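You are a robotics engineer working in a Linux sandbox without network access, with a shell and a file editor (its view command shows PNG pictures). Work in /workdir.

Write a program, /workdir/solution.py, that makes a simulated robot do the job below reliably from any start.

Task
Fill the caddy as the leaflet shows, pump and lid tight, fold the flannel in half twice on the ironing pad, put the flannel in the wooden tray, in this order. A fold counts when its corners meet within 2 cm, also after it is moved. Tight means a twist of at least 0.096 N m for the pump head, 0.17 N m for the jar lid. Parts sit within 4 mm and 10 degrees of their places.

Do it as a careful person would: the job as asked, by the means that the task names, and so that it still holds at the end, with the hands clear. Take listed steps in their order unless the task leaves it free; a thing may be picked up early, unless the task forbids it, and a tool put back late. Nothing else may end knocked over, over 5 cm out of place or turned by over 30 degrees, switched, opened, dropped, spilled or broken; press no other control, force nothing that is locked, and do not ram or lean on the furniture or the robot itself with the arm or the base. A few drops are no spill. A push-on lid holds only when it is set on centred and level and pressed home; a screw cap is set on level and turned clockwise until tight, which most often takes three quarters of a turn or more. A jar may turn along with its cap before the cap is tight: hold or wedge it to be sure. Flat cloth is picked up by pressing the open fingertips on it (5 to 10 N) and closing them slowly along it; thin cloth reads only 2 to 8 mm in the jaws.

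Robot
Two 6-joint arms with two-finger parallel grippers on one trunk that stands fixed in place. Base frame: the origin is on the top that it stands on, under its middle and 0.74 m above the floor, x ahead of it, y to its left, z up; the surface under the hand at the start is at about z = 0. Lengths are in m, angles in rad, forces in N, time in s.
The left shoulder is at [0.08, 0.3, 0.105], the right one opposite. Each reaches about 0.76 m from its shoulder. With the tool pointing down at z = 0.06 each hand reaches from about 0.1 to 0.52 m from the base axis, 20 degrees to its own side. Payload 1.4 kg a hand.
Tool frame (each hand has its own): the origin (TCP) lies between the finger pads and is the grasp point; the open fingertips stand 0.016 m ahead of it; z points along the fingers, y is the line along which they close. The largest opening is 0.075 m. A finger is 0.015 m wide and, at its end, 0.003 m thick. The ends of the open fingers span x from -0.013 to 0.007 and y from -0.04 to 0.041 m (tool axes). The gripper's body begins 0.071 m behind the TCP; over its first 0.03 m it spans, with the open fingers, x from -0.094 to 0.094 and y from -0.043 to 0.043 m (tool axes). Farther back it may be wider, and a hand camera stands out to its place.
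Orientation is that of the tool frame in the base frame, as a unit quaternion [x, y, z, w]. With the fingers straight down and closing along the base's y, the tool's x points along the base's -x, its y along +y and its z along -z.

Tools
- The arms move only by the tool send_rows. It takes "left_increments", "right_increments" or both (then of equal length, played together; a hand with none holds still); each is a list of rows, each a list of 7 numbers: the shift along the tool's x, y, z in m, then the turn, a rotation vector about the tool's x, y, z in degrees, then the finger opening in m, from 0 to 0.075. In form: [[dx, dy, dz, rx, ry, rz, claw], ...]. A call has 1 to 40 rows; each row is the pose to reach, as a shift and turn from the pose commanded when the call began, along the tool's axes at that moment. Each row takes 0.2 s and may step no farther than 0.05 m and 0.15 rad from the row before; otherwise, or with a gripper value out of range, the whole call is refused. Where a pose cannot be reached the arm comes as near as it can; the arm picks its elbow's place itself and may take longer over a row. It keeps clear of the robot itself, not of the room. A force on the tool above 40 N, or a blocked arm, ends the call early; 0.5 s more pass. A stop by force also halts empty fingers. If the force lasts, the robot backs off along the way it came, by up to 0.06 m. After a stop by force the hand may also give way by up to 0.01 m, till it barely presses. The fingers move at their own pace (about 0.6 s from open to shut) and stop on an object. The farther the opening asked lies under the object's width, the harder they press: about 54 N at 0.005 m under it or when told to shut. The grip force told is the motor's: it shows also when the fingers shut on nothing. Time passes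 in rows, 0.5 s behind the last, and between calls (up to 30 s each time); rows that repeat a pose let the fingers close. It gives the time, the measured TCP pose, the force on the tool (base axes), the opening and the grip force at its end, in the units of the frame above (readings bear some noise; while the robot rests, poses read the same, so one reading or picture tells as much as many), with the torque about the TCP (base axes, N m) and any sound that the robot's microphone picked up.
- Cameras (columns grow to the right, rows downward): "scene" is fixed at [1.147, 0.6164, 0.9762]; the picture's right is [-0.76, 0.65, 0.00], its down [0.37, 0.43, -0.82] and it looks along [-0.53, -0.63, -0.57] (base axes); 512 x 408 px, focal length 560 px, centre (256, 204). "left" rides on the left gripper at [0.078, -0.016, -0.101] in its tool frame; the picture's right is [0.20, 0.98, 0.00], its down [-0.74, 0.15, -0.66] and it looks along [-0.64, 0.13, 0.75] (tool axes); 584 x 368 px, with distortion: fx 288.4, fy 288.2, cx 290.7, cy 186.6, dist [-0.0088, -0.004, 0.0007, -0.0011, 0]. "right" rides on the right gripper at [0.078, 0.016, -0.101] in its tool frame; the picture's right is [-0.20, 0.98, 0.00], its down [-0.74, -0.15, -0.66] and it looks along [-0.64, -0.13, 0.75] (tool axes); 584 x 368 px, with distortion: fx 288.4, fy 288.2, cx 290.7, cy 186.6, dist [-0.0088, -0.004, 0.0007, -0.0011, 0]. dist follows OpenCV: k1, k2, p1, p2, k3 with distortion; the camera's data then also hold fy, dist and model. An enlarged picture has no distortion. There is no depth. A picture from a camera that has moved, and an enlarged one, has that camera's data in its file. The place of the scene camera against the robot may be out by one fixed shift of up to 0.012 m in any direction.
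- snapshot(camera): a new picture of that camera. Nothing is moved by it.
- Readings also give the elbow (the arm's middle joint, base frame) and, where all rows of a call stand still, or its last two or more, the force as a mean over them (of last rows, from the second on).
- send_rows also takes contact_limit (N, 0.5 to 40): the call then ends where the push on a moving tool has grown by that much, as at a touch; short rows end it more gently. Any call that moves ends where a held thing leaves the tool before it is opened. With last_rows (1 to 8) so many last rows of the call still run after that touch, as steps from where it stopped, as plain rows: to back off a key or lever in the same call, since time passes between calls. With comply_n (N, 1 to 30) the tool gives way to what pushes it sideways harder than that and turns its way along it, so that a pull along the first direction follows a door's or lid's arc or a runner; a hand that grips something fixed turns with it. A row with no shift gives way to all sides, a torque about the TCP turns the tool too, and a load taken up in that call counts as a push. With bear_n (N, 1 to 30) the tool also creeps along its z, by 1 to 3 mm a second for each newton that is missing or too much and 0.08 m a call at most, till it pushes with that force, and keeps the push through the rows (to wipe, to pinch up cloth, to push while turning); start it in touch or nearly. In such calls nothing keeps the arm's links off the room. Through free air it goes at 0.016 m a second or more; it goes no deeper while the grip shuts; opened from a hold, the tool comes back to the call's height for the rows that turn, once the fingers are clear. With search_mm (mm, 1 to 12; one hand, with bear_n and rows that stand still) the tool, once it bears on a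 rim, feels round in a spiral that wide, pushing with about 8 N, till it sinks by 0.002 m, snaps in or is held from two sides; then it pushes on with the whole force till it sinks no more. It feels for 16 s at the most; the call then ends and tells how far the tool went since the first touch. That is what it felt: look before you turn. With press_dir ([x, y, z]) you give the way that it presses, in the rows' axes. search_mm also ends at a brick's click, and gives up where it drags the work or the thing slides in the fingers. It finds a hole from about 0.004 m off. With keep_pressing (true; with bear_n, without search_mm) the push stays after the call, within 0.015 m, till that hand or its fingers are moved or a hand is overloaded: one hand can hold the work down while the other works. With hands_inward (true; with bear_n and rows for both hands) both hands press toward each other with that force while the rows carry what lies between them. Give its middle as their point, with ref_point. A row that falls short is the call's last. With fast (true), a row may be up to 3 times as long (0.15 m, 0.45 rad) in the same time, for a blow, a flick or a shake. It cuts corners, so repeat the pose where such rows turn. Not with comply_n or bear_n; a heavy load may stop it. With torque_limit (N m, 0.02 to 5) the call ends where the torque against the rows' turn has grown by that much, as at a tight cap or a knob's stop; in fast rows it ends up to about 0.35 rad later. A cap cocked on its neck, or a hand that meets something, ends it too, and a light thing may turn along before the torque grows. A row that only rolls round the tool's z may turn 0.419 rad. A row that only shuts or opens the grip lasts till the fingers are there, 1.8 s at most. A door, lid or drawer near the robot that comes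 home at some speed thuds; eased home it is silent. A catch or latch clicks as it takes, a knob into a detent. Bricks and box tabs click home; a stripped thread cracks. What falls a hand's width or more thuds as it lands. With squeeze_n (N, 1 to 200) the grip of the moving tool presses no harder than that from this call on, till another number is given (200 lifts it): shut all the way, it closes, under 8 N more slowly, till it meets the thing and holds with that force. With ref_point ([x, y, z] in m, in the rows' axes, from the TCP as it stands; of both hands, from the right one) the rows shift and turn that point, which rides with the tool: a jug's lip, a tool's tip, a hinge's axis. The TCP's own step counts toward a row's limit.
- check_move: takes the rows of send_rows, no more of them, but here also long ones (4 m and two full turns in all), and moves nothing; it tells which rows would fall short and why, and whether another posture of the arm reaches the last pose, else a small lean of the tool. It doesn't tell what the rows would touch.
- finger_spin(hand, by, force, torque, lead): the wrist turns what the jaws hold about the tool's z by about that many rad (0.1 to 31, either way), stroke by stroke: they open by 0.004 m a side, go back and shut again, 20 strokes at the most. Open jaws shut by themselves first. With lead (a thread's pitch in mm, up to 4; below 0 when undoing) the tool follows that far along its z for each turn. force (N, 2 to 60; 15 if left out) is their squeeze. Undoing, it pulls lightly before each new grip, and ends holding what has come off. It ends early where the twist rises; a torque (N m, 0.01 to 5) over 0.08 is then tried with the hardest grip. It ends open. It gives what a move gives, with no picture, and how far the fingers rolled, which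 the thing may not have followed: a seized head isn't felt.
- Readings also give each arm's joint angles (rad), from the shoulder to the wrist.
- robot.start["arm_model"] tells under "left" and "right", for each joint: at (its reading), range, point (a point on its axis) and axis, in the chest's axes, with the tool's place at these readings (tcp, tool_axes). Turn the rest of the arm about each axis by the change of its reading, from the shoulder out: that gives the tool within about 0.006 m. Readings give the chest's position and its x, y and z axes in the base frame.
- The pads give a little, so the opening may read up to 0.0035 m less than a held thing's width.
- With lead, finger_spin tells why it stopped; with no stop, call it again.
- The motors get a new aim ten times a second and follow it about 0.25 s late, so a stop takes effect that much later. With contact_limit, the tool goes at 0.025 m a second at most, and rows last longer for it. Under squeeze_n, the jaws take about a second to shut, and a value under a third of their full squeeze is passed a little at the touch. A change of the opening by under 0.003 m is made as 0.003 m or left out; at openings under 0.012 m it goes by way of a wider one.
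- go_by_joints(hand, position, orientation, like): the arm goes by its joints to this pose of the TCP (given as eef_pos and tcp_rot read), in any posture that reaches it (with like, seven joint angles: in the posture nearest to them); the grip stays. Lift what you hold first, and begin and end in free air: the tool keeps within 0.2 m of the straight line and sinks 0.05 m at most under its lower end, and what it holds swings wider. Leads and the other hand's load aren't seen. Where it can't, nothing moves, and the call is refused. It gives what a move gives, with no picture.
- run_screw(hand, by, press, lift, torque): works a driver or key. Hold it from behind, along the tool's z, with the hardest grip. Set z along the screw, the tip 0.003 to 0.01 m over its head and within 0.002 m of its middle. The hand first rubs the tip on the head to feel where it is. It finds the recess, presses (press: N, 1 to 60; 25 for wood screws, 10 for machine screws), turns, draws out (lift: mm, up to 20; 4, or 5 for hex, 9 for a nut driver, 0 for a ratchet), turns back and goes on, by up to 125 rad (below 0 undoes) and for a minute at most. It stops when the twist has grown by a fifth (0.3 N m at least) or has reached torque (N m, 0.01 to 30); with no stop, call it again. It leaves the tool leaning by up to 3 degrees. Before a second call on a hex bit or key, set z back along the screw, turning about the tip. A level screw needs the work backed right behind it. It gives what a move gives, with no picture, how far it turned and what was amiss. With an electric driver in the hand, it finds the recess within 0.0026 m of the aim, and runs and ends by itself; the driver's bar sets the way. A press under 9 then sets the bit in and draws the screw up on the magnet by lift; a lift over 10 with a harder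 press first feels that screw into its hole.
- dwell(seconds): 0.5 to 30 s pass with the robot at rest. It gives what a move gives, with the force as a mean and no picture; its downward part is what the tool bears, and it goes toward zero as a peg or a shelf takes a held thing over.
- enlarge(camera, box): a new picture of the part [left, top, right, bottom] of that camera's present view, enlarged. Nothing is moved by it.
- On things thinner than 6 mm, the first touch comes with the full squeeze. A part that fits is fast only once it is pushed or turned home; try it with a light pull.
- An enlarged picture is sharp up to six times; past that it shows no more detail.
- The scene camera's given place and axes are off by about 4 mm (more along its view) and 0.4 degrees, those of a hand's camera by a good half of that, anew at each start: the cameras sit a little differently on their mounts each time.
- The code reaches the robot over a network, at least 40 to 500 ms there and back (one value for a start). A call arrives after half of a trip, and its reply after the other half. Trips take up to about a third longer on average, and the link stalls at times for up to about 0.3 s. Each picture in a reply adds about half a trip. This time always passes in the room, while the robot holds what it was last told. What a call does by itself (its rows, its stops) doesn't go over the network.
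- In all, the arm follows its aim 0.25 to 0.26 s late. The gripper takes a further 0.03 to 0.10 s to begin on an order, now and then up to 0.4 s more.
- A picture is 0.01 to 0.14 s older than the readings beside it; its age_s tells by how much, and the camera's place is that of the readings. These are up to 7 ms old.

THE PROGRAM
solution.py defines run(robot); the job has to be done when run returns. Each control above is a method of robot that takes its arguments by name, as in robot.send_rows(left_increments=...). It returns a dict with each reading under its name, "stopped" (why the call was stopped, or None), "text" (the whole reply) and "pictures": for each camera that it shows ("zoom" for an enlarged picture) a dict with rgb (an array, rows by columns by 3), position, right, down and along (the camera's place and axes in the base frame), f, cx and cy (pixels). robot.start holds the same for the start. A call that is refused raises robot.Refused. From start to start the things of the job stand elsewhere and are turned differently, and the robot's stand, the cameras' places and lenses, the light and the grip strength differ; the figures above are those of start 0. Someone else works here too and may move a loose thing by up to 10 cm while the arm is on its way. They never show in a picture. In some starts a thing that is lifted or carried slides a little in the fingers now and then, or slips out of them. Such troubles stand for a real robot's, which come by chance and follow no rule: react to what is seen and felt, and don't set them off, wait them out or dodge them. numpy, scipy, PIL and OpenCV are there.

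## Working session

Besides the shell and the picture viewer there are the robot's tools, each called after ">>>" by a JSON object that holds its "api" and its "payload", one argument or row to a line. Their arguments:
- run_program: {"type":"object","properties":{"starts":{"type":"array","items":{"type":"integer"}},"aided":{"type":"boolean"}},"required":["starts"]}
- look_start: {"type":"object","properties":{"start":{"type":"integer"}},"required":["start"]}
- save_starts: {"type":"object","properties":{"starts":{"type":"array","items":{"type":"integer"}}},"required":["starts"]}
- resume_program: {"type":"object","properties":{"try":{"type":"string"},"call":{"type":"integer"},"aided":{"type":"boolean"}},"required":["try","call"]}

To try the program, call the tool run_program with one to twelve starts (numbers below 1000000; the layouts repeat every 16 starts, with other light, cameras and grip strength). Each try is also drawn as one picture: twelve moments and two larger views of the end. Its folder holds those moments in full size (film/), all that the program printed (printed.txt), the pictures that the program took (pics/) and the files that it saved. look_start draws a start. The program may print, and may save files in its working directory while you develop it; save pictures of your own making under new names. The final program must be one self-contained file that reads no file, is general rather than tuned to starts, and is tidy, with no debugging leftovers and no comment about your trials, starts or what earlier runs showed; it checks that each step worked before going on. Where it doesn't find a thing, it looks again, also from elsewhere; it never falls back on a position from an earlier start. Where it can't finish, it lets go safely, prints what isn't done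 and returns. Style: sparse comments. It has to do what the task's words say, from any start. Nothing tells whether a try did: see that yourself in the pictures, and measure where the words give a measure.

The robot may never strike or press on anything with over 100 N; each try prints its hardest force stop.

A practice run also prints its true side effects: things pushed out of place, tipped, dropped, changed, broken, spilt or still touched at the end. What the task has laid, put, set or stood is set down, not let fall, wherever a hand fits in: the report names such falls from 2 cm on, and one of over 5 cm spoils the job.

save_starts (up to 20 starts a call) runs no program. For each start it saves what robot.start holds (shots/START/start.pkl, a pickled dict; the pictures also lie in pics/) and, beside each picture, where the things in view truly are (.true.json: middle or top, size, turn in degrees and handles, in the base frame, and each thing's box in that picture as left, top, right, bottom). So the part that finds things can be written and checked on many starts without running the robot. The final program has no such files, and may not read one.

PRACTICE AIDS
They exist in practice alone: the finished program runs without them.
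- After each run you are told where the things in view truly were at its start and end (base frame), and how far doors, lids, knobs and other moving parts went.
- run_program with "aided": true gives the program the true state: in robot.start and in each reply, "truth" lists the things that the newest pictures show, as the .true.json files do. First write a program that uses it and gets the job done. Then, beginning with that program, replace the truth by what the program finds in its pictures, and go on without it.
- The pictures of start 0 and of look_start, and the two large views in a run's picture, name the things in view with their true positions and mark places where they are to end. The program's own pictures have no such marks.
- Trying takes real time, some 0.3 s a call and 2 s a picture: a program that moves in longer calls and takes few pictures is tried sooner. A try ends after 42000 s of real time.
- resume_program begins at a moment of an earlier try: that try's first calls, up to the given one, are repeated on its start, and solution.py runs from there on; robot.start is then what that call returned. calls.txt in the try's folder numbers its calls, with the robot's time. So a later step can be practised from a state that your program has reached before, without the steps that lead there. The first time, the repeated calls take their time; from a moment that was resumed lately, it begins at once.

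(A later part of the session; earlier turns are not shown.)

```bash
cd /workdir; cat src/p1_geo.py src/p3_view.py src/p5_arm.py
```

```text
"""Fill the guest caddy, fold the flannel twice and lay it in the wooden tray.

Edge models of the things are fitted to the scene and hand pictures in one filter, which also
learns how far the arms' readings are off. Every move is planned against that map.
"""
from collections import namedtuple
from functools import cached_property

import cv2
import numpy as np
from numpy.linalg import inv, norm
from scipy.sparse.csgraph import dijkstra
from scipy.spatial import ConvexHull
from scipy.spatial.transform import Rotation

MM = 1e-3
DEG = np.pi / 180
X, Y, Z = np.eye(3)
RANDOM = np.random.default_rng(0)


class Trouble(Exception):
    """A step did not work out."""


# ---------------------------------------------------------------- poses

def unit(v):
    return v / np.maximum(norm(v, axis=-1, keepdims=True), 1e-12)


def wrap(angle, period=2 * np.pi):
    return (angle + period / 2) % period - period / 2


def small(twist):
    """Pose from a shift and a rotation vector."""
    twist = np.asarray(twist, float)
    rows = twist.reshape(-1, 6)
    T = np.tile(np.eye(4), (len(rows), 1, 1))
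    T[:, :3, :3] = Rotation.from_rotvec(rows[:, 3:]).as_matrix()
    T[:, :3, 3] = rows[:, :3]
    return T.reshape(*twist.shape[:-1], 4, 4)


def shift(p):
    p = np.asarray(p, float)
    T = np.tile(np.eye(4), (*p.shape[:-1], 1, 1))
    T[..., :3, 3] = p
    return T


def turn(axis, angle):
    return small(np.multiply.outer(angle, np.r_[0, 0, 0, axis]))


def frame(rotation, p):
    T = shift(p)
    T[:3, :3] = rotation.as_matrix()
    return T


def between(A, B):
    """The twist, in A's axes, that takes A to B."""
    D = inv(A) @ B
    turned = Rotation.from_matrix(D[..., :3, :3].reshape(-1, 3, 3)).as_rotvec()
    return np.concatenate([D[..., :3, 3], turned.reshape(*D.shape[:-2], 3)], -1)


def carry(T, points):
    return points @ np.swapaxes(T[..., :3, :3], -1, -2) + T[..., None, :3, 3]


def adjoint(T):
    R = T[:3, :3]
    return np.block([[R, np.cross(T[:3, 3], R.T).T], [np.zeros((3, 3)), R]])


def place_of(T):
    return T[..., :3, 3]


def yaw_of(T):
    return np.arctan2(T[..., 1, 0] - T[..., 0, 1], T[..., 0, 0] + T[..., 1, 1])


def tilt_of(T):
    return np.arccos(np.clip(T[..., 2, 2], -1, 1))


def upright(T):
    return shift(place_of(T)) @ turn(Z, yaw_of(T))


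def raised(T, height):
    return shift(np.multiply.outer(height, Z)) @ T


def aimed(yaw, pitch):
    """Fingers down, then swung out by pitch toward the bearing yaw."""
    return turn(Z, yaw) @ turn(Y, np.pi - np.asarray(pitch))


def spread(shift_sd, turn_sd):
    return np.diag(np.r_[np.broadcast_to(shift_sd, 3) * MM, np.broadcast_to(turn_sd, 3) * DEG] ** 2)


# ---------------------------------------------------------------- pictures

def lens_pose(picture):
    axes = np.c_[picture['right'], picture['down'], picture['along']]
    return frame(Rotation.from_matrix(axes), picture['position'])


class View:
    """One picture; its pose T is set by the map."""

    def __init__(self, picture, camera):
        self.camera, self.rgb, self.T = camera, picture['rgb'], lens_pose(picture)
        self.f = np.array([picture['f'], picture.get('fy', picture['f'])])
        self.centre = np.array([picture['cx'], picture['cy']]) - 0.5
        self.dist = np.array(picture.get('dist', np.zeros(5)), float)
        self.image = cv2.GaussianBlur(np.log(self.rgb.astype(np.float32) + 40), (0, 0), 0.7)
        self.size = np.array(self.rgb.shape[1::-1])
        self.mask = np.zeros(self.rgb.shape[:2], bool)
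        self.ridges = {}

    def pixels(self, P):
        """Pixels of points in the camera's own frame."""
        x = P[..., :2] / np.maximum(P[..., 2:], 1e-3)
        if self.dist.any():
            k1, k2, p1, p2 = self.dist[:4]
            u, v = x[..., :1], x[..., 1:]
            r = np.minimum(u * u + v * v, 3)
            skew = np.concatenate([2 * p1 * u * v + p2 * (r + 2 * u * u), p1 * (r + 2 * v * v) + 2 * p2 * u * v], -1)
            x = x * (1 + k1 * r + k2 * r * r) + skew * (r < 3)
        return x * self.f + self.centre

    def project(self, P):
        return self.pixels(carry(inv(self.T), P))

    def shows(self, uv, masked=True):
        inside = ((uv > 3) & (uv < self.size - 4)).all(-1)
        return inside & ~self.look_up(self.mask, uv) if masked else inside

    def look_up(self, layer, uv):
        u, v = np.moveaxis(np.clip(np.round(uv), 0, self.size - 1).astype(int), -1, 0)
        return layer[v, u]

    def cover(self, pieces, margin):
        """The pixels that convex pieces, grown by a margin, take up."""
        covered = np.zeros(self.mask.shape, np.uint8)
        for corners in pieces:
            P = carry(inv(self.T), corners)
            if P[:, 2].min() > 0.02:
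                hull = cv2.convexHull(np.round(self.pixels(P)).astype(np.int32))
                cv2.fillConvexPoly(covered, hull, 1)
                cv2.polylines(covered, [hull], True, 1, max(1, int(3 + 2 * margin * self.f[0] / P[:, 2].max())))
        return covered > 0

    def find_edges(self, uv, normal, span):
        """Offset along each normal to the likeliest edge within span pixels, and its strength."""
        offsets = np.arange(-2 * span - 2, 2 * span + 3) / 2
        across = uv[:, None] + normal[:, None] * offsets[:, None]
        along = normal[:, None, ::-1] * [1.2, -1.2]
        profile = sum(cv2.remap(self.image, (across + k * along).astype(np.float32), None, cv2.INTER_LINEAR,
                                borderMode=cv2.BORDER_REPLICATE) for k in (-1, 0, 1)) / 3
        slope = norm(profile[:, 2:] - profile[:, :-2], axis=-1)
        left, middle, right, offsets = slope[:, :-2], slope[:, 1:-1], slope[:, 2:], offsets[2:-2]
        merit = (middle >= left) * (middle > right) * np.sqrt(middle) * np.exp(-(offsets / span) ** 2)
        best = np.arange(len(uv)), merit.argmax(1)
        a, b, c = left[best], middle[best], right[best]
        offset = offsets[best[1]] + np.clip(0.25 * (a - c) / np.minimum(a - 2 * b + c, -1e-6), -0.5, 0.5)
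        return offset, (merit[best] > 0) * np.clip((b - 0.015) / 0.06, 0, 1)

    def ridge(self, blur):
        """Per pixel and direction: how much there is an edge near it that runs that way."""
        if blur not in self.ridges:
            gx, gy = (cv2.Sobel(self.image, -1, *order) / 8 for order in ((1, 0), (0, 1)))
            slopes = np.stack([norm(gy * np.cos(a) - gx * np.sin(a), axis=2) for a in np.arange(8) * np.pi / 8], -1)
            sharp = np.clip(slopes - np.roll(slopes, 4, -1), 0, None).astype(np.float32)
            sharp = cv2.dilate(sharp / (sharp + 0.03), np.ones((2 * blur - 1,) * 2, np.uint8))
            self.ridges[blur] = cv2.GaussianBlur(sharp, (0, 0), 0.8 * blur)
        return self.ridges[blur]

    def likeness(self, colour, uv):
        gap = self.look_up(self.image, uv) - colour
        light = gap.mean(-1, keepdims=True)
        return np.exp(-0.5 * ((light[..., 0] / 0.35) ** 2 + (norm(gap - light, axis=-1) / 0.13) ** 2))

    def average(self, values, uv, weights):
        shown = weights * self.shows(uv)
        return (values * shown).sum(-1) / (0.6 * shown.sum(-1) + 0.4 * weights.sum(-1) + 1e-9)

    def colour_evidence(self, shape, T):
        """Whether the shape's colour shows at each of the poses T (in the camera's frame), and not all round it."""
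        uv = self.pixels(carry(T, shape.patches))
        angles = np.arange(10) * np.pi / 5
        halo = self.pixels(carry(T, shape.middle[None]) + 1.1 * shape.size * np.c_[np.cos(angles), np.sin(angles), 0 * angles])
        inside = self.average(2 * self.likeness(shape.colour, uv) - 0.6, uv, np.ones(uv.shape[:-1]))
        return inside - 0.7 * (self.shows(halo) * self.likeness(shape.colour, halo)).mean(-1)

    def edge_evidence(self, shape, T, blur, index):
        eyes = place_of(inv(T))
        P, facing = shape.outline(eyes, index), shape.facing(eyes)[:, index]
        uv = self.pixels(carry(T, P))
        run = self.pixels(carry(T, P + shape.tangents[index] * MM)) - uv
        way = np.round(np.arctan2(run[..., 1], run[..., 0]) * 8 / np.pi).astype(int) % 8
        edge = np.take_along_axis(self.look_up(self.ridge(blur), uv), way[..., None], -1)[..., 0]
        return self.average(2 * edge - 0.6, uv, facing)


def anneal(rate, guesses, step, blurs=(4, 4, 3, 3, 2, 2, 1, 1, 1)):
    """Random search for the best guess, on ever sharper edges and in ever smaller steps."""
    for i, blur in enumerate(blurs):
        best = guesses[np.argsort(-rate(guesses, blur))[:int(8 + 90 * 0.55 ** i)]]
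        guesses = np.vstack([best, step(best[np.arange(300) % len(best)], 0.7 ** i)])
    merit = rate(guesses, blurs[-1])
    return guesses[merit.argmax()], merit.max()


# ---------------------------------------------------------------- the arms

FINGER_SKIN = np.vstack([skin(piece, step) for piece, step in zip(FINGER, (4, 8, 16))])
FINGER_SLACK = np.interp(FINGER_SKIN[:, 2], (-0.06, 0), (3 * MM, 0))
LINK_SKINS = [(joint, skin(piece, 28)) for joint, piece in LINKS[2:]]
TIP = np.array([-1, 0, 11]) * MM
OPEN = 0.075
MARGIN = 10 * MM


class Arm:
    """Kinematics with the learnt errors of the readings, and moves given as true tool poses."""

    AXES = (Z, Y, Y, Y, X, Z)

    def __init__(self, robot, name, world):
        self.robot, self.name, self.world, self.lens = robot, name, world, name + ' lens'
        self.claw, self.gripping, self.held, self.q = OPEN, False, None, None
        self.measure(robot.start['arm_model'][name], np.array(robot.start['chest position']))
        side = 1 if name == 'right' else -1
        self.body = [np.array(piece) * MM for piece in hand_pieces(side)]
        self.body_skin = np.vstack([skin(piece, 14) for piece in hand_pieces(side)])
        world.arms[name] = self
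        world.set(name + ' base', turn(Y, -1.2 * DEG), spread((8, 6, 5), (0.4, 0.3, 0.4)))
        world.set(name + ' offsets', np.zeros(6), np.diag((np.array([0.8, 0.8, 1.8, 2.5, 2.5, 2.8]) * DEG) ** 2))
        world.set(name + ' sag', np.array([0, 0.07, 0, 0.5, 0.08, 0]) * DEG,
                  np.diag((np.array([0.01, 0.03, 0.1, 0.2, 0.15, 0.01]) * DEG) ** 2))
        world.set(name + ' play', np.eye(4), spread(0.6, 0.12))
        self.take(robot.start)
        self.command = self.reading
        self.mount = inv(self.reading) @ lens_pose(robot.start['pictures'][name])
        world.set(self.lens, self.mount, spread((2, 2, 3), 0.2), name)

    def measure(self, model, chest):
        used = [0, 1, 3, 4, 5, 6]
        point, axis = np.array(model['point'])[used] + chest, np.array(model['axis'])[used]
        tool = frame(Rotation.from_matrix(np.array(model['tool_axes']).T), np.array(model['tcp']) + chest)
        self.foot = np.r_[point[0, :2], point[1, 2]]
        self.lengths = (norm(point[1] - self.foot), norm(point[2] - point[1]), norm(point[3] - point[2]),
                        norm(np.cross(point[4] - point[3], axis[4])))
        self.wrist = carry(inv(tool), point[4:5] + axis[4] * ((point[3] - point[4]) @ axis[4]))[0] * [1, 0, 1]
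        q = self.solve(tool)
        sign = np.sign([F[:3, :3] @ a @ b for F, a, b in zip(self.frames(q), self.AXES, axis)])
        reach = np.array(model['range'])[used] - np.array(model['at'])[used, None]
        self.limits = np.sort(q[:, None] + sign[:, None] * reach)
        self.limits[2, 0] = 0.12

    def frames(self, q):
        out, upper, fore, link = self.lengths
        steps = self.foot, out * X, upper * Z, fore * Z, link * Z, 0 * Z
        T, frames = np.eye(4), []
        for step, axis, angle in zip(steps, self.AXES, np.moveaxis(q, -1, 0)):
            T = T @ shift(step) @ turn(axis, angle)
            frames.append(T)
        return frames + [T @ shift(-self.wrist)]

    def solve(self, T):
        out, upper, fore, link = self.lengths
        W = place_of(T @ shift(self.wrist)) - self.foot
        bearing = np.arctan2(W[..., 1], W[..., 0])
        R = turn(Z, -bearing) @ T
        lean = np.arctan2(R[..., 0, 2], R[..., 2, 2]) % (2 * np.pi)
        r = np.hypot(W[..., 0], W[..., 1]) - out - link * np.sin(lean)
        h = W[..., 2] - link * np.cos(lean)
        elbow = np.arccos(np.clip((r * r + h * h - upper ** 2 - fore ** 2) / (2 * upper * fore), -1, 1))
        shoulder = np.arctan2(r, h) - np.arctan2(fore * np.sin(elbow), upper + fore * np.cos(elbow))
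        return np.stack([bearing, shoulder, elbow, lean - shoulder - elbow, -np.arcsin(np.clip(R[..., 1, 2], -1, 1)),
                         np.arctan2(R[..., 1, 0], R[..., 1, 1])], -1)

    @staticmethod
    def load(q):
        """Rough torque of the arm's weight at each joint."""
        a, b, c = np.moveaxis(np.cumsum(q[..., 1:4], -1), -1, 0)
        wrist = np.sin(c) * (1.1 + 0.55 * np.cos(q[..., 4]))
        elbow = wrist + 5.1 * np.sin(b)
        return np.stack([0 * a, elbow + 8.3 * np.sin(a), elbow, wrist, -0.55 * np.cos(c) * np.sin(q[..., 4]), 0 * a], -1)

    def bend(self, q):
        return self.world.value[self.name + ' offsets'] + self.world.value[self.name + ' sag'] * self.load(q)

    def true_frames(self, q):
        return [self.world.value[self.name + ' base'] @ F for F in self.frames(q + self.bend(q))]

    def locate(self):
        value, slot = self.world.value, self.world.slot
        frames = self.true_frames(self.q)
        T = frames[-1] @ value[self.name + ' play']
        screws = np.array([adjoint(F)[:, 3:] @ axis for F, axis in zip(frames, self.AXES)]).T
        J = np.zeros((6, len(self.world.cov)))
        for part, block in (('base', adjoint(value[self.name + ' base'])), ('offsets', screws),
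                            ('sag', screws * self.load(self.q)), ('play', adjoint(T))):
            J[:, slot[self.name + ' ' + part]] = block
        return T, J

    @property
    def pose(self):
        return self.locate()[0]

    def joints(self, T):
        """The joint readings that put the tool truly at T, and how far they keep from their limits."""
        value = self.world.value
        true = self.solve(inv(value[self.name + ' base']) @ T @ inv(value[self.name + ' play']))
        q = true - self.bend(true - self.bend(true))
        room = np.minimum(q - self.limits[:, 0], self.limits[:, 1] - q).min(-1)
        return q, np.minimum(room, true[..., 2] - self.limits[2, 0])

    @staticmethod
    def fingers(T, width):
        return [T @ np.diag([1, side, 1, 1]) @ shift(width / 2 * Y) for side in (1, -1)]

    def pieces(self, own=False):
        T = self.pose
        pieces = [carry(F, np.array(piece) * MM) for F in self.fingers(T, self.width) for piece in FINGER]
        if own:
            return pieces + [carry(T, self.body[0])]
        frames = self.true_frames(self.q)
        return pieces + [carry(T, piece) for piece in self.body] + [carry(frames[j], piece * MM) for j, piece in LINKS]

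    def take(self, reply):
        self.reply = reply
        self.width = reply[self.name + '_gripper_width']
        self.read(frame(Rotation.from_quat(reply[self.name + '_tcp_rot']), reply[self.name + '_eef_pos']))

    def read(self, reading):
        self.reading, q = reading, self.solve(reading)
        if self.q is not None:
            moved = np.minimum(abs(q - self.q).max() / 0.3, 1)
            self.world.loosen(self.name + ' play', moved * spread(0.5, 0.1))
        self.q = q

    def clearance(self, T, width, allow=None, load=None):
        """For each tool pose, the gap between the arm and all things; below zero where it can't reach."""
        poses = T.reshape(-1, 4, 4)
        q, room = self.joints(poses)
        gap, able = np.minimum(room, 0) - FAR, np.flatnonzero(room > 0.02)
        hand = [carry(F, FINGER_SKIN) for F in self.fingers(np.eye(4), width)] + [self.body_skin]
        slack = [FINGER_SLACK, FINGER_SLACK, np.full(len(self.body_skin), 4 * MM)]
        if load is not None:
            hand, slack = hand + [load], slack + [np.zeros(len(load))]
        slack = np.concatenate(slack + [np.full(len(points), 8 * MM) for _, points in LINK_SKINS])
        for first in range(0, len(able), 300):
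            some = able[first:first + 300]
            frames = self.true_frames(q[some])
            P = [carry(poses[some], np.vstack(hand))] + [carry(frames[j], points) for j, points in LINK_SKINS]
            gap[some] = (self.world.distance(np.concatenate(P, 1), allow or {}) - slack).min(1)
        return gap.reshape(T.shape[:-2])

    def sweep(self, a, b, shares):
        return self.true_frames(a + np.outer(shares, b - a))[-1] @ self.world.value[self.name + ' play']

    def route(self, goal):
        """A clear way to the goal: the shortest through a random road map, checked edge by edge."""
        load = carry(self.world.value[self.held], SHAPES[self.held].skin) if self.held else None
        width = self.width if self.gripping else max(self.width, self.claw)
        ends = np.array([self.pose, goal])
        marks = np.array([[0, 0, 0.016], [0.09, 0, -0.11], [-0.09, 0, -0.08]])
        least = np.clip(self.clearance(ends, width, load=load), -FAR, MARGIN) - MM

        def lacks(T):
            away = norm(carry(T, marks)[:, None] - carry(ends, marks), axis=-1).max(-1)
            need = np.minimum((least + 0.15 * away).min(1), MARGIN)
            free = self.clearance(T, width, load=load)
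            return (np.where(free > -FAR, free, np.where(away.min(1) < 0.02, FAR, -1)) < need)

        def steps(a, b):
            T = carry(self.sweep(a, b, np.linspace(0, 1, 9)), marks)
            return int(norm(np.diff(T, axis=0), axis=-1).max(1).sum() / (12 * MM)) + 2

        nodes, verdicts = np.array([self.q, self.joints(goal)[0]]), {}
        for count in (0, 60, 200, 500):
            share = RANDOM.uniform(-0.3, 1.3, (count, 1)).clip(0, 1)
            q = RANDOM.uniform(0.2, 1, (count, 1)) * RANDOM.normal(0, (0.2, 0.15, 0.2, 0.25, 0.15, 0.5), (count, 6))
            q[:, 1] -= RANDOM.uniform(0.1, 0.5, count)
            if not count:
                share, q = np.repeat([[0], [0.5], [1]], 4, 0), np.outer(np.tile([0.1, 0.2, 0.3, 0.42], 3), -np.eye(6)[1])
            q = np.clip(q + nodes[0] + share * (nodes[1] - nodes[0]), self.limits[:, 0] + 0.1, self.limits[:, 1] - 0.1)
            T = self.true_frames(q)[-1]
            level = tilt_of(T @ self.world.value[self.held]) < 30 * DEG if self.held else True
            nodes = np.vstack([nodes, q[level & ~lacks(T)]])
            cost = norm((nodes[:, None] - nodes) * [2, 2, 1.5, 1, 1, 0.7], axis=-1)
            cost = (cost + 0.15 * cost ** 2 + 0.25) * (1 - np.eye(len(nodes)))
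            for (a, b), clear in verdicts.items():
                cost[a, b] = cost[b, a] = cost[a, b] * clear
            for _ in range(60):
                length, before = dijkstra(cost, indices=1, return_predecessors=True)
                if np.isinf(length[0]):
                    break
                way = [0]
                while way[-1] != 1:
                    way.append(before[way[-1]])
                for a, b in zip(way, way[1:]):
                    if (a, b) not in verdicts:
                        shares = np.linspace(0, 1, steps(nodes[a], nodes[b]) + 1)[1:-1]
                        verdicts[a, b] = not lacks(self.sweep(nodes[a], nodes[b], shares)).any()
                    if not verdicts[a, b]:
                        cost[a, b] = cost[b, a] = 0
                        break
                else:
                    return np.vstack([paced(self.sweep(nodes[a], nodes[b], np.linspace(0, 1, 300)))
                                      for a, b in zip(way, way[1:])])
        raise Trouble('the %s hand finds no clear way' % self.name)

    def rows(self, path, trust=0.3):
        """Rows count from the last command; trust is how much of the present lag behind it is made up for."""
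        self.command = self.command @ small(trust * between(self.command, self.reading))
        steps = between(self.command, self.frames(self.joints(np.array(path))[0])[-1])
        return np.c_[steps[:, :3], steps[:, 3:] / DEG, np.full(len(steps), self.claw)].tolist()

    def moved(self, rows, reply):
        self.take(reply)
        self.command = self.command @ small(np.array(rows[-1][:6]) * ([1] * 3 + [DEG] * 3))
        lag = between(self.command, self.reading)
        if reply['stopped'] or norm(lag[:3]) > 7 * MM or norm(lag[3:]) > 2 * DEG:
            self.command = self.reading

    def send(self, rows, **options):
        self.moved(rows, self.robot.send_rows(**{self.name + '_increments': rows}, **options))
        if 'bear_n' in options:
            self.command = self.reading
        return not self.reply['stopped']

    def follow(self, path, trust=0.3, **options):
        """Sends the poses as rows; tells whether all of them ran."""
        return all(self.send(self.rows(path[i:i + 40], trust * (i == 0)), **options) for i in range(0, len(path), 40))

    def go(self, goal):
        if not self.follow(self.route(goal)):
            raise Trouble('the %s hand was stopped on its way: %s' % (self.name, self.reply['stopped']))

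    def glide(self, goal, step=0.03, **options):
        return self.follow(paced(straight(self.pose, goal), step), **options)

    def settle(self, goal, point=TIP, within=0.5 * MM, tries=6):
        """Creeps up on a pose against the joints' friction, till a point of the tool is there."""
        for _ in range(tries):
            miss = (carry(goal, point[None]) - carry(self.pose, point[None]))[0]
            if norm(miss * [1, 1, 0.5]) < within and norm(between(self.pose, goal)[3:]) < DEG:
                return
            self.glide(goal, trust=0.8)

    def jaws(self, claw, squeeze=None):
        self.claw, self.gripping = float(min(claw, OPEN)), squeeze is not None
        self.send([[0] * 6 + [self.claw]] * 2, **({'squeeze_n': squeeze} if squeeze else {}))


def straight(A, B):
    return A @ small(np.outer(np.linspace(0, 1, 200), between(A, B)))


def paced(poses, step=0.035, angle=0.115):
    """Rows out of a dense run of poses, easing in and out."""
    moves = between(poses[:-1], poses[1:])
    gone = np.r_[0, np.cumsum(np.maximum(norm(moves[:, :3], axis=1) / step, norm(moves[:, 3:], axis=1) / angle))]
    n = int(gone[-1]) + 1 + (gone[-1] > 0.3) + (gone[-1] > 1)
    pace = np.minimum(np.minimum(np.arange(1, n + 1), np.arange(n, 0, -1)) / 2, 1)
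    index = np.searchsorted(gone, gone[-1] * np.cumsum(pace)[:-1] / pace.sum())
    return poses[np.r_[index, -1]]
```

```bash
cd /workdir; cat dev/xc.py dev/xr.py dev/shim.py dev/devutil.py; cat dev/mk.sh dev/res.sh dev/g2.py dev/k1.py
```

```text
END=np.array([-1,0,16])*MM
SHOTS=[];W={}
def ctool(p,yaw,lean=0,pitch=0): return shift(p)@turn(Z,yaw*DEG)@turn(X,lean*DEG)@aimed(0,pitch*DEG)@shift(-END)
def to_map():
    w=W['w'];t=W['pad'];T=shift(np.r_[t.get('top',t.get('centre'))[:2],0]);P=w['pad']
    return shift(place_of(P)*[1,1,0])@turn(Z,wrap(yaw_of(P)-t['yaw']*DEG,np.pi/2))@inv(T)
def corners(): return carry(to_map(),np.array(STATE['truth']['flannel']['own_corners']))
def keep(rgb,tag):
    im=cv2.resize(rgb[:,:,::-1],(358,286),interpolation=cv2.INTER_AREA);cv2.putText(im,tag,(3,14),0,0.5,(0,0,255),1);SHOTS.append(im)
    cv2.imwrite('shots.jpg',sheet(SHOTS,4))
def I(x): return str((np.array(x)*1000).round().astype(int).tolist()).replace(' ','')
def shot(eyes,tag,c=None,r=.17,h=.1):
    keep(eyes.around(eyes.world['pad'] if c is None else shift(c),r,h).rgb,tag);f=STATE['truth']['flannel']
    log('#',tag,I(corners()),'top',f['top_z'],f['lies_open'])
def hshot(eyes,arm,tag):
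    keep(eyes.hand(arm).rgb[:,60:520],tag)
def play(arms,paths,trust=.3,**o):
    rows=[a.rows(p,trust) for a,p in zip(arms,paths)]
    r=arms[0].robot.send_rows(**{a.name+'_increments':x for a,x in zip(arms,rows)},**o)
    for a,x in zip(arms,rows): a.moved(x,r)
    return not r['stopped']
def tip(arm): return carry(arm.pose,END[None])[0]
def quick(robot):
    world=Map();eyes=Eyes(robot,world);R,L=Arm(robot,'right',world),Arm(robot,'left',world)
    W.update(w=world,pad=STATE['truth']['ironing pad'])
    Caddy(world,eyes,R).survey()
    return world,eyes,R,L
def least_pitch(arm,p,yaw,lean=0,room=.3):
    for pitch in range(0,46,2):
        for s in (1,-1):
            if arm.joints(ctool(p,yaw,lean,s*pitch))[1]>room: return s*pitch
    return 45
def reach(arm,T,room=.15):
    p=carry(T,END[None])[0];ax=unit(np.cross(p-arm.foot,Z))
    C=shift(p)@turn(ax,np.arange(0,50,.5)*DEG)@shift(-p)@T;r=arm.joints(C)[1]
    return C[np.argmax(np.minimum(r,room))]
def posed(T,p): return shift(p-carry(T,END[None])[0])@T
def leaned(T,d,a): return turn(np.cross(d,Z),a*DEG)@T
def yaw_for(arm,p,d):
    b=np.arctan2(*(p-arm.foot)[1::-1]);yaw=wrap(np.arctan2(d[1],d[0])-np.pi/2-b,np.pi)+b
    if abs(d[0])>.8: yaw=wrap(yaw+np.pi/2,np.pi)-np.pi/2
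    return yaw/DEG
def pinch(eyes,arm,p,d,w,force=7,lean=0,need=1.5,stay=0):
    yaw=yaw_for(arm,p,d);s=np.sign(turn(Z,yaw*DEG)[:3,1]@d)
    for k in range(3):
        T=ctool(p,yaw,s*lean,least_pitch(arm,p,yaw,s*lean))
        arm.claw=w;arm.gripping=False
        if not k: arm.go(raised(T,.04));eyes.look([eyes.hand(arm),eyes.around(eyes.world['pad'],.19)])
        arm.glide(raised(T,.007),8*MM);arm.settle(raised(T,.006),END,.7*MM,2)
        pd=lambda:(-arm.command[2,:3]).tolist()
        arm.send([[0]*6+[w]]*8,bear_n=force,press_dir=pd(),squeeze_n=40)
        a=tip(arm);arm.claw=0;arm.gripping=True;slope=arm.pose[2,1]*w*s
        for j in range(5):
            e=arm.command[:3,:3].T@d*stay/2;w0=arm.width;claws=[x for x in np.arange(w0-.011,.013,-.011)]+[0,0,0]
            if arm.send([(e*(w0-max(x,.006))).tolist()+[0,0,0,x] for x in claws],bear_n=force,press_dir=pd()): break
        log('@',arm.name,'at',I(a-p),'slope',I(slope),'drift',I(tip(arm)-a),'w %.1f'%(arm.width*1000))
        if arm.width>need*MM: return
        arm.jaws(w);arm.glide(raised(arm.pose,.025));arm.command=arm.reading
def through(arms,goals,step=.015):
    "goals: per arm list of poses"
    paths=[[] for a in arms];prev=[a.pose for a in arms]
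    for G in zip(*goals):
        n=max(int(max(norm(carry(g,END[None])-carry(p,END[None]))/step,norm(between(p,g)[3:])/.07))+1 for p,g in zip(prev,G))
        for a,P,p,g in zip(arms,paths,prev,G):
            e0,e1=carry(p,END[None])[0],carry(g,END[None])[0]
            P+=[reach(a,posed(p@small(t*between(p,g)),e0+t*(e1-e0))) for t in np.linspace(0,1,n+1)[1:]]
        prev=G
    return play(arms,paths)
def lift(arms,h=.035):
    through(arms,[[raised(a.pose,h)] for a in arms],.012)
    for a in arms: a.command=a.reading
def drop(arms,d,w=.035):
    for a in arms: a.claw=w;a.gripping=False
    play(arms,[[a.pose]*3 for a in arms])
    through(arms,[[shift(-.03*a.pose[:3,2]+.01*Z)@a.pose,shift(-.03*a.pose[:3,2]+.05*Z)@a.pose] for a in arms],.012)
def variant():
    C=np.array([[324,-249],[297,-300],[319,-263],[293,-262],[310,-254],[309,-246],[305,-259],[294,-261],[331,-259],[312,-304],[322,-287],[331,-239],[309,-305],[327,-246],[329,-242],[299,-311]])
    return int(norm(C-np.array(STATE['truth']['flannel']['centre'][:2])*1000,axis=1).argmin())
def arc(A,B,h,n=20):
    a,b=carry(A,END[None])[0],carry(B,END[None])[0];t=np.linspace(0,1,n+1)[1:];s=t*.6+.4*(1-np.cos(np.pi*t))/2
    T=A@small(np.outer(s,between(A,B)))
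    p=a+np.outer(s,b-a)+np.outer(h*(.5*np.sin(np.pi*s)+.5*(1-abs(2*s-1))),Z)
    return shift(p-carry(T,END[None])[:,0])@T
def rise(arms,d,w=.04,n=5):
    for a in arms: a.claw=w;a.gripping=False
    play(arms,[[a.pose]*3 for a in arms])
    play(arms,[[reach(a,shift(k*(.012*Z+.003*d))@a.pose) for k in range(1,n+1)] for a in arms])
def worst():
    c=corners()[:,:2];return '%.0f'%(1000*norm(c[:,None]-c,axis=-1).max())
def spreadof(u):
    c=corners();v=np.cross(Z,u);return I([[(k-c[3])@u,(k-c[3])@v,k[2]-.025] for k in c[:3]])
def letgo(arms,d,w,fwd,up,keep=0):
    for a in arms: a.claw=w;a.gripping=False
    T0=[a.pose for a in arms]
    play(arms,[[T]*2+[reach(a,shift(t*(fwd*d+up*Z))@T) for t in (.2,.4,.6,.8,1)]+[reach(a,shift(fwd*d+(up+h)*Z)@T) for h in (.015,.035,.055)] for a,T in zip(arms,T0)],0)
def tips(T): return carry(T,END[None])[...,0,:]
def swung(arm,P,angles):
    p=tips(P);ax=unit(np.cross(p-arm.foot,Z))*angles[...,None]
    return shift(p)@small(np.concatenate([0*ax,ax],-1))@shift(-p)@P
def in_reach(arm,P,room=.2):
    A=np.arange(0,52,2)*DEG
    need=A[np.argmax(np.minimum(arm.joints(swung(arm,P,A[:,None]+np.zeros(len(P))))[1],room)-.02*A[:,None],0)]
    s=np.r_[0,np.cumsum(norm(np.diff(tips(P),axis=0),axis=1))]
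    return swung(arm,P,(need-4*abs(s[:,None]-s)).max(1))
def dense(keys,n=30):
    out=[]
    for A,B in zip(keys,keys[1:]):
        t=np.linspace(0,1,n+1)[1:,None];T=A@small(t*between(A,B));out.append(shift(tips(A)+t*(tips(B)-tips(A))-tips(T))@T)
    return np.vstack(out)
def move(arms,keys,step=.015,trust=.3,**o):
    P=[]
    for a,k in zip(arms,keys):
        p=in_reach(a,dense([a.pose]+list(k)));P.append(np.vstack([a.pose[None],dense([a.pose,p[0]],10),p]))
    d=np.max([np.maximum(norm(between(p[:-1],p[1:])[:,:3],axis=1)/step,norm(between(p[:-1],p[1:])[:,3:],axis=1)/.085) for p in P],0)
    g=np.r_[0,np.cumsum(d)];n=int(g[-1])+1
    if d.max()>1: log('@ JUMP %.1f'%d.max())
    idx=np.minimum(np.searchsorted(g,g[-1]*np.arange(1,n+1)/n),len(g)-1)
    for i in range(0,n,40):
        if not play(arms,[p[idx[i:i+40]] for p in P],trust*(i==0),**o): log('@ STOP',arms[0].reply['stopped'][:90]);return False
    return True
def both_settle(arms,goals,n=2):
    for _ in range(n):
        if max(norm(tips(g)-tip(a)) for a,g in zip(arms,goals))<1.5*MM: break
        move(arms,[[posed(a.pose,tips(g))] for a,g in zip(arms,goals)],trust=.9)
def level_tool(arm,p,d,b=None):
    "closing along d, level, least pitch"
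    b=np.arctan2(*(p-arm.foot)[1::-1]) if b is None else b*DEG;yaw=wrap(np.arctan2(d[1],d[0])-np.pi/2-b,np.pi)+b
    return ctool(p,yaw/DEG,0,least_pitch(arm,p,yaw/DEG))
def grab(eyes,arm,p,d,w,force=7,lean=0,stay=0,need=1.5,look=True,b=None):
    for k in range(3):
        T=posed(leaned(level_tool(arm,p,d,b),d,lean),p);arm.claw=w;arm.gripping=False
        if not k:
            arm.go(raised(T,.04))
            if look: eyes.look([eyes.hand(arm),eyes.around(eyes.world['pad'],.19)])
        arm.glide(raised(T,.007),8*MM);arm.settle(raised(T,.006),END,.7*MM,2)
        pd=lambda:(-arm.command[2,:3]).tolist()
        arm.send([[0]*6+[w]]*8,bear_n=force,press_dir=pd(),squeeze_n=40)
        a=tip(arm);arm.claw=0;arm.gripping=True
        for j in range(5):
            e=arm.command[:3,:3].T@d*stay/2;w0=arm.width;claws=[x for x in np.arange(w0-.008,.013,-.008)]+[0,0,0]
            if arm.send([(e*(w0-max(x-.008,.006))+e/max(norm(e),1e-9)*.004).tolist()+[0,0,0,x] for x in claws],bear_n=force,press_dir=pd()): break
        log('@',arm.name,'at',I(a-p),'drift',I(tip(arm)-a),'w %.1f'%(arm.width*1000))
        if arm.width>need*MM: return True
        arm.jaws(w);arm.glide(raised(arm.pose,.025));arm.command=arm.reading
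def open_up(arms,w,way):
    for a in arms: a.claw=w;a.gripping=False
    T0=[a.pose for a in arms];play(arms,[[T]*3 for T in T0],0)
    move(arms,[[shift(s)@T for s in W_] for T,W_ in zip(T0,way)],.012)
def rel1(u,v):
    c=corners();return I([[(c[i]-c[j])@u,(c[i]-c[j])@v,(c[i]-c[j])[2]] for i,j in((3,0),(2,1))])
def rel2(u,v):
    c=corners();return I([[(c[i]-c[0])@u,(c[i]-c[0])@v,(c[i]-c[0])[2]] for i in (3,2,1)])
def back(robot,path):
    world,eyes,R,L=resume(robot,'/workdir/runs/'+path);W.update(w=world,pad=STATE['truth']['ironing pad']);return world,eyes,R,L
def drag(eyes,R,u,v,p,by,force=None,z=None,w=0,tag='',hand=False):
    c=corners();p=p*[1,1,0]+(z or .041)*Z
    T=level_tool(R,p,v);R.claw=w;R.gripping=False;R.go(raised(T,.035));R.glide(raised(T,.004 if z else .006),8*MM)
    pd=lambda:(-R.command[2,:3]).tolist()
    if force:
        R.send([[0]*6+[w]]*8,bear_n=force,press_dir=pd());a=tip(R);e=R.command[:3,:3].T@(by+.016*unit(by))
        R.send([(e*min(t/8,1)).tolist()+[0]*3+[w] for t in range(1,10)],bear_n=force,press_dir=pd());b=tip(R)
        R.send([[0]*6+[w]],bear_n=force,press_dir=pd()) if 0 else None
        R.command=R.command@shift(e-R.command[:3,:3].T@(b-a));R.glide(raised(R.pose,.04),.012,trust=0) if 0 else None
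        R.command=R.command@shift(0*Z);R.follow(paced(straight(R.pose,raised(R.pose,.04)),.012),0)
    else:
        R.settle(T,END,.6*MM,2);a=tip(R);R.glide(shift(by)@T,5*MM);b=tip(R);R.glide(raised(R.pose,.04),.012,trust=0)
    R.command=R.reading;shot(eyes,'drag '+tag);k=corners();B=np.array([u,v])
    log('@ DRAG',tag,'f',force,'z',I([a[2],b[2]]),'tip',I(B@(b-a)),'moved 0,3,2,1',I([B@(k[i]-c[i]) for i in (0,3,2,1)]),'now',rel2(u,v),worst())
def axes():
    c=corners();u=unit(np.cross(c[1]-c[0],Z));return u,np.cross(Z,u)
def fold1(eyes,R,L,depth=.026,high=.018,rot=-90,du=0,dv=0):
    c=corners();c[:,2]=.025
    u=unit(c[0]-c[3]+c[1]-c[2]);v=np.cross(Z,u);A=(R,L);S=(1,-1)
    for a,s,i in zip(A,S,(3,2)):
        c=corners();c[:,2]=.025;d=unit(u+s*v)
        grab(eyes,a,c[i]+depth*d,unit(u-s*v),2*depth+.014,6,b=45 if s>0 else None)
    shot(eyes,'pinched');c=corners();c[:,2]=.025+high
    u,v=axes()
    h=[.282-(c[j]-tip(a))@u for a,j in zip(A,(0,1))];gap=(.282-(tip(L)-tip(R))@v)/2;log('@ held',I(h),I(gap),I([R.width,L.width]))
    move(A,[[shift(.012*u+.02*Z+s*.003*v)@a.pose] for a,s in zip(A,S)],.012)
    for a in A: a.command=a.reading
    keys=[];goals=[]
    for a,s,j,hh in zip(A,S,(0,1),h):
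        q=c[j]-(.5*hh+.042-du)*u+(s*(gap+.007)-.006+dv)*v;p=tip(a);T=a.pose;k=[]
        base=ctool(p,np.degrees(np.arctan2(-T[0,1],T[1,1])))
        for t,z,sl in ((.15,.045,.003),(.35,.085,.006),(.55,.09,.008),(.75,.058,.007),(.92,.018,.003),(1,0,0)):
            e=p+t*(q-p)+s*sl*v;e[2]=max(q[2],.036+z);k.append(posed(turn(Z,s*rot*DEG*min(t/.9,1))@base,e))
        keys.append(k);goals.append(k[-1])
    move(A,keys,.018);both_settle(A,goals)
    log('@ tips',I([tip(a)-tips(g) for a,g in zip(A,goals)]));shot(eyes,'laid1')
    open_up(A,.045,[[.02*Z+.008*(u-s*v),.06*Z+.008*(u-s*v)] for s in S]);L.go(ctool([.25,.3,.12],0));shot(eyes,'fold1');ckpt(eyes)
    log('@ FOLD1',rel1(u,v))
def relm(u,v):
    "layers from the bottom, against their mean"
    c=corners();m=c.mean(0);return I([[(c[i]-m)@u,(c[i]-m)@v,c[i][2]] for i in (3,0,1,2)])

# ======== dev shim
import os, sys, time, pickle, traceback
LOG=open('log.txt','w');STATE=dict(calls=0,truth={},t=0,pic=0)
def log(*a):
    print('[%d %.0f]'%(STATE['calls'],STATE['t']),*a,file=LOG,flush=True)
class Spy:
    def __init__(s,robot): s.r=robot;s.start=robot.start;s.Refused=robot.Refused;s.note(robot.start)
    def note(s,r):
        if r.get('truth'):
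            for t in r['truth']: STATE['truth'][t['name']]=t
        STATE['t']=r.get('time',STATE['t'])
    def __getattr__(s,n):
        f=getattr(s.r,n)
        def g(**k):
            r=f(**k);STATE['calls']+=1;s.note(r)
            for c,p in (r.get('pictures') or {}).items(): p['file']=os.path.abspath('pics/%03d_%s.png'%(STATE['calls'],c));p['call']=STATE['calls']
            if n not in('snapshot','enlarge'):
                hs=[h for h in('left','right') if h+'_increments' in k] or [k.get('hand','right')]
                rows=k.get(hs[0]+'_increments',[])
                extra=[l for l in r['text'].split('\n') if not l.startswith(('left_','right_','time','chest','right joints allow','left joints allow'))]
                log('  ',n,len(rows),{a:(np.round(b,2).tolist() if isinstance(b,list) else b) for a,b in k.items() if 'incr' not in a},
                    *['%s p%s F%s M%s w%.1f g%.0f'%(h[0],(np.array(r[h+'_eef_pos'])*1000).round(1),np.array(r[h+'_wrist_force']),np.array(r[h+'_torque']),r[h+'_gripper_width']*1000,r[h+'_gripper_force']) for h in hs],r['stopped'] or '',' | '.join(extra)[:400])
            return r
        return g
def errors(w):
    out=[]
    for t in STATE['truth'].values():
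        n=NAMES.get(t['name'],'pump' if t['name']=='pump head' else None)
        if n in w.things and n not in('leaflet','pad','tray'):
            h={'pump':0}.get(n,t['size'][2]/2);c=carry(w[n],h*Z[None])[0];e=(c-t['centre'])*1000
            if n=='pump': e[2]=(w[n][2,3]+0.040-t['foot_top_z'][1])*1000;e[:2]=0
            if norm(e)>2.5: out.append('%s%s'%(n,e.round(0).astype(int)))
    return ' '.join(out)
_vinit=View.__init__
def vinit(s,p,c): _vinit(s,p,c);s.picture=p
View.__init__=vinit
def ckpt(eyes,tag=''):
    pickle.dump(dict(state_of(eyes),whole=eyes.whole.picture,S=STATE),open('ckpt%d.pkl'%STATE['calls'],'wb'));log('CKPT',STATE['calls'],tag)
def resume(robot,path):
    d=pickle.load(open(path,'rb'));STATE.update(d['S'])
    return rebuild(d,robot,d['whole'])
def tr(*names):
    return ' '.join('%s%s y%.0f t%.0f'%(n.split()[-1],(np.array(t['centre'])*1000).round().astype(int),t['yaw'],t['tilt']) for n,t in STATE['truth'].items() if any(k in n for k in names))
_look=Eyes.look
def look(self,views):
    pickle.dump(dict(state=state_of(self),truth=STATE['truth'],views=[(v.camera,{k:x for k,x in v.picture.items() if k!='rgb'}) for v in views]),open('look%03d.pkl'%(STATE['pic']+1),'wb'))
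    t0=time.process_time();m=_look(self,views);w=self.world
    held=[a.held for a in w.arms.values() if a.held]
    STATE['pic']+=1
    log('look#%d'%STATE['pic'],'cpu %.1f'%(time.process_time()-t0),'MOVED %s'%list(m) if m else '',' || '.join(' '.join('%s%.0f'%(n[:3],10*a.mean()) for n,a in v.match.items()) for v in views),'ERR',errors(w))
    cv2.imwrite('look%03d.jpg'%STATE['pic'],sheet([draw(w,v,1.3) for v in views[:2]],2),[cv2.IMWRITE_JPEG_QUALITY,85])
    return m
Eyes.look=look
def traced(cls,*names):
    for n in names:
        def mk(n,f):
            def g(self,*a,**k):
                t0=time.process_time();log('>',n,*[x for x in a if isinstance(x,(str,float,int))]);r=f(self,*a,**k)
                show=lambda x:('Grip(m%.1f pitch%.0f yaw%.0f side%d way%s)'%(x.merit*1000,x.pitch/DEG,np.degrees(np.arctan2(-x.tool[0,1],x.tool[1,1])),x.side,x.way.round(1)) if isinstance(x,Grip) else ' '.join(map(show,x)) if isinstance(x,tuple) else str(place_of(x)) if isinstance(x,np.ndarray) and x.shape==(4,4) else str(x))
                log('<',n,show(r),'cpu %.1f'%(time.process_time()-t0))
                if n in('survey','install','bring'): ckpt(self.eyes,n)
                return r
            return g
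        if hasattr(cls,n): setattr(cls,n,mk(n,getattr(cls,n)))
traced(Caddy,'survey','plan','grasp','sweep','bring','release','install')
traced(Eyes,'find_nozzle')
_run=run
def run(robot):
    try: globals().get('experiment',_run)(Spy(robot))
    except Exception:
        log(traceback.format_exc());print(traceback.format_exc()[-600:])
import pickle,time,glob
np.set_printoptions(precision=4,suppress=True,linewidth=200)
NAMES={'dispenser bottle':'bottle','hand cream jar':'jar','tealight holder':'holder','red tealight':'tealight','amber glass shade':'shade','soap dish':'dish','slatted soap rest':'rest','honey soap':'soap','jar lid':'lid','bamboo caddy':'caddy','pump block':'block','ironing pad':'pad','wooden tray':'tray','caddy leaflet':'leaflet'}
def truth_poses(things):
    P={}
    for t in things:
        n=NAMES.get(t['name'])
        if n:
            c=t.get('centre',t.get('top'));P[n]=shift([c[0],c[1],0])@turn(Z,np.radians(t['yaw']-(90 if n in('caddy','leaflet') else 0)))
        if n=='block': P['pump']=shift([c[0],c[1],0.054])@turn(Z,np.radians(t['yaw']-90))
    return P
def draw(w,view,sc=1.5,mask=True):
    im=cv2.resize(view.rgb[:,:,::-1],None,fx=sc,fy=sc,interpolation=cv2.INTER_CUBIC)
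    im=(255*(im/255.)**0.8).astype(np.uint8)
    if mask:
        cs=cv2.findContours(view.mask.astype(np.uint8),cv2.RETR_LIST,cv2.CHAIN_APPROX_NONE)[0]
        cv2.drawContours(im,[((c+0.5)*sc).astype(np.int32) for c in cs],-1,(255,255,0),1)
    if not hasattr(view,'seen'): view.seen=w.in_sight(view)
    for name,shape,index,T,J in w.models(view):
        uv=view.project(carry(T,shape.outline(place_of(inv(T)@view.T),index)))
        m=getattr(view,'match',{}).get(name);m=np.ones(len(uv)) if m is None or len(m)!=len(uv) else m
        for u,k in zip(uv,m): cv2.circle(im,tuple((((u+0.5)*sc-0.5)*8).round().astype(int)),7,(0,255,0) if k>0.5 else (255,0,255),-1,cv2.LINE_AA,3)
    return im
def sheet(ims,cols):
    h=max(i.shape[0] for i in ims);w=max(i.shape[1] for i in ims);rows=-(-len(ims)//cols)
    S=np.zeros((rows*h,cols*w,3),np.uint8)
    for k,i in enumerate(ims): S[k//cols*h:k//cols*h+i.shape[0],k%cols*w:k%cols*w+i.shape[1]]=i
    return S
class Fake:
    def __init__(s,start): s.start=start

def state_of(eyes):
    w=eyes.world
    return dict(world={k:v for k,v in vars(w).items() if k!='arms'},eyes={k:v for k,v in vars(eyes).items() if k not in('robot','world','whole')},
        arms={n:{k:({a:b for a,b in v.items() if a!='pictures'} if k=='reply' else v) for k,v in vars(a).items() if k not in('robot','world','body_skin')} for n,a in w.arms.items()})
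def rebuild(d,robot=None,whole=None):
    w=Map();vars(w).update(d['world'])
    e=Eyes.__new__(Eyes);vars(e).update(d['eyes'],robot=robot,world=w,whole=whole and View(whole,'scene'))
    for n,v in d['arms'].items():
        a=Arm.__new__(Arm);vars(a).update(v,robot=robot,world=w,body_skin=np.vstack([skin(p,14) for p in hand_pieces(1 if n=='right' else -1)]));w.arms[n]=a
    return w,e,w.arms['right'],w.arms['left']
def load_look(folder,k):
    d=pickle.load(open('%s/look%03d.pkl'%(folder,k),'rb'));w,e,R,L=rebuild(d['state'])
    vs=[]
    for c,p in d['views']:
        fs=sorted(glob.glob(folder+'/pics/%03d_%s.png'%(p.get('call',0),'zoom' if 'zoom' in p.get('file','') else c.split()[0])))
        p['rgb']=cv2.imread(fs[0])[:,:,::-1];vs.append(View(p,c))
    return w,e,R,L,vs,d['truth']
#!/bin/bash
cd /workdir; cat src/p*.py "$@" > solution.py; python -c "import ast;ast.parse(open('solution.py').read())"
#!/bin/bash
cd /workdir; date; for d in $(ls -d runs/$1_* | sort -t t -k3 -n); do echo "${d##*start} $(grep -E "@ ($2)|Trace|Error|Trouble" $d/log.txt | sed 's/^[^@]*@//' | tr '\n' ' ')"; done
import cv2,numpy as np,sys
run,sc,starts,idx=sys.argv[1],float(sys.argv[2]),eval(sys.argv[3]+','),eval(sys.argv[4]+',')
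rows=[]
for s in starts:
    im=np.pad(cv2.imread('/workdir/runs/%s_start%d/shots.jpg'%(run,s)),((0,2000),(0,0),(0,0)));c=lambda k:im[k//4*286:k//4*286+286,k%4*358:k%4*358+358]
    rows.append(np.hstack([c(k) for k in idx]))
cv2.imwrite('/workdir/dev/v.png',cv2.resize(np.vstack(rows),None,fx=sc,fy=sc,interpolation=cv2.INTER_AREA))
exec(open('/workdir/dev/lib.py').read())
STATE={};exec(open('/workdir/dev/xc.py').read())
st=pickle.load(open('/workdir/shots/0/start.pkl','rb'));w=Map();e=Eyes(Fake(st),w);R,L=Arm(Fake(st),'right',w),Arm(Fake(st),'left',w)
print(np.degrees(R.limits).round())
def rng(arm,p,d,yaws,extra=np.eye(4)):
    ok=[a for a in range(-80,81,5) if max(arm.joints(posed(leaned(extra@ctool(p,y),d,a),np.array(p)))[1] for y in yaws)>.12]
    return '%d..%d'%(ok[0],ok[-1]) if ok else '-'
print('left, closing along x, tilt toward -y by b, range of tilt toward +x')
for b in (15,25,35):
  for z in (.025,.1,.17):
    print(b,z,[[rng(L,[x,y,z],X,(90,-90),turn(np.cross(-Y,Z),b*DEG)) for x in (.24,.31,.38,.44)] for y in (-.14,-.2)])
print('right')
for z in (.025,.1,.17): print(z,[[rng(R,[x,y,z],X,(90,-90)) for x in (.24,.31,.38,.44)] for y in (-.34,-.4)])
print('right, lean toward +y')
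for z in (.025,.1): print(z,[[rng(R,[x,y,z],Y,(0,)) for x in (.22,.28,.34,.4)] for y in (-.12,-.25,-.4)])
```

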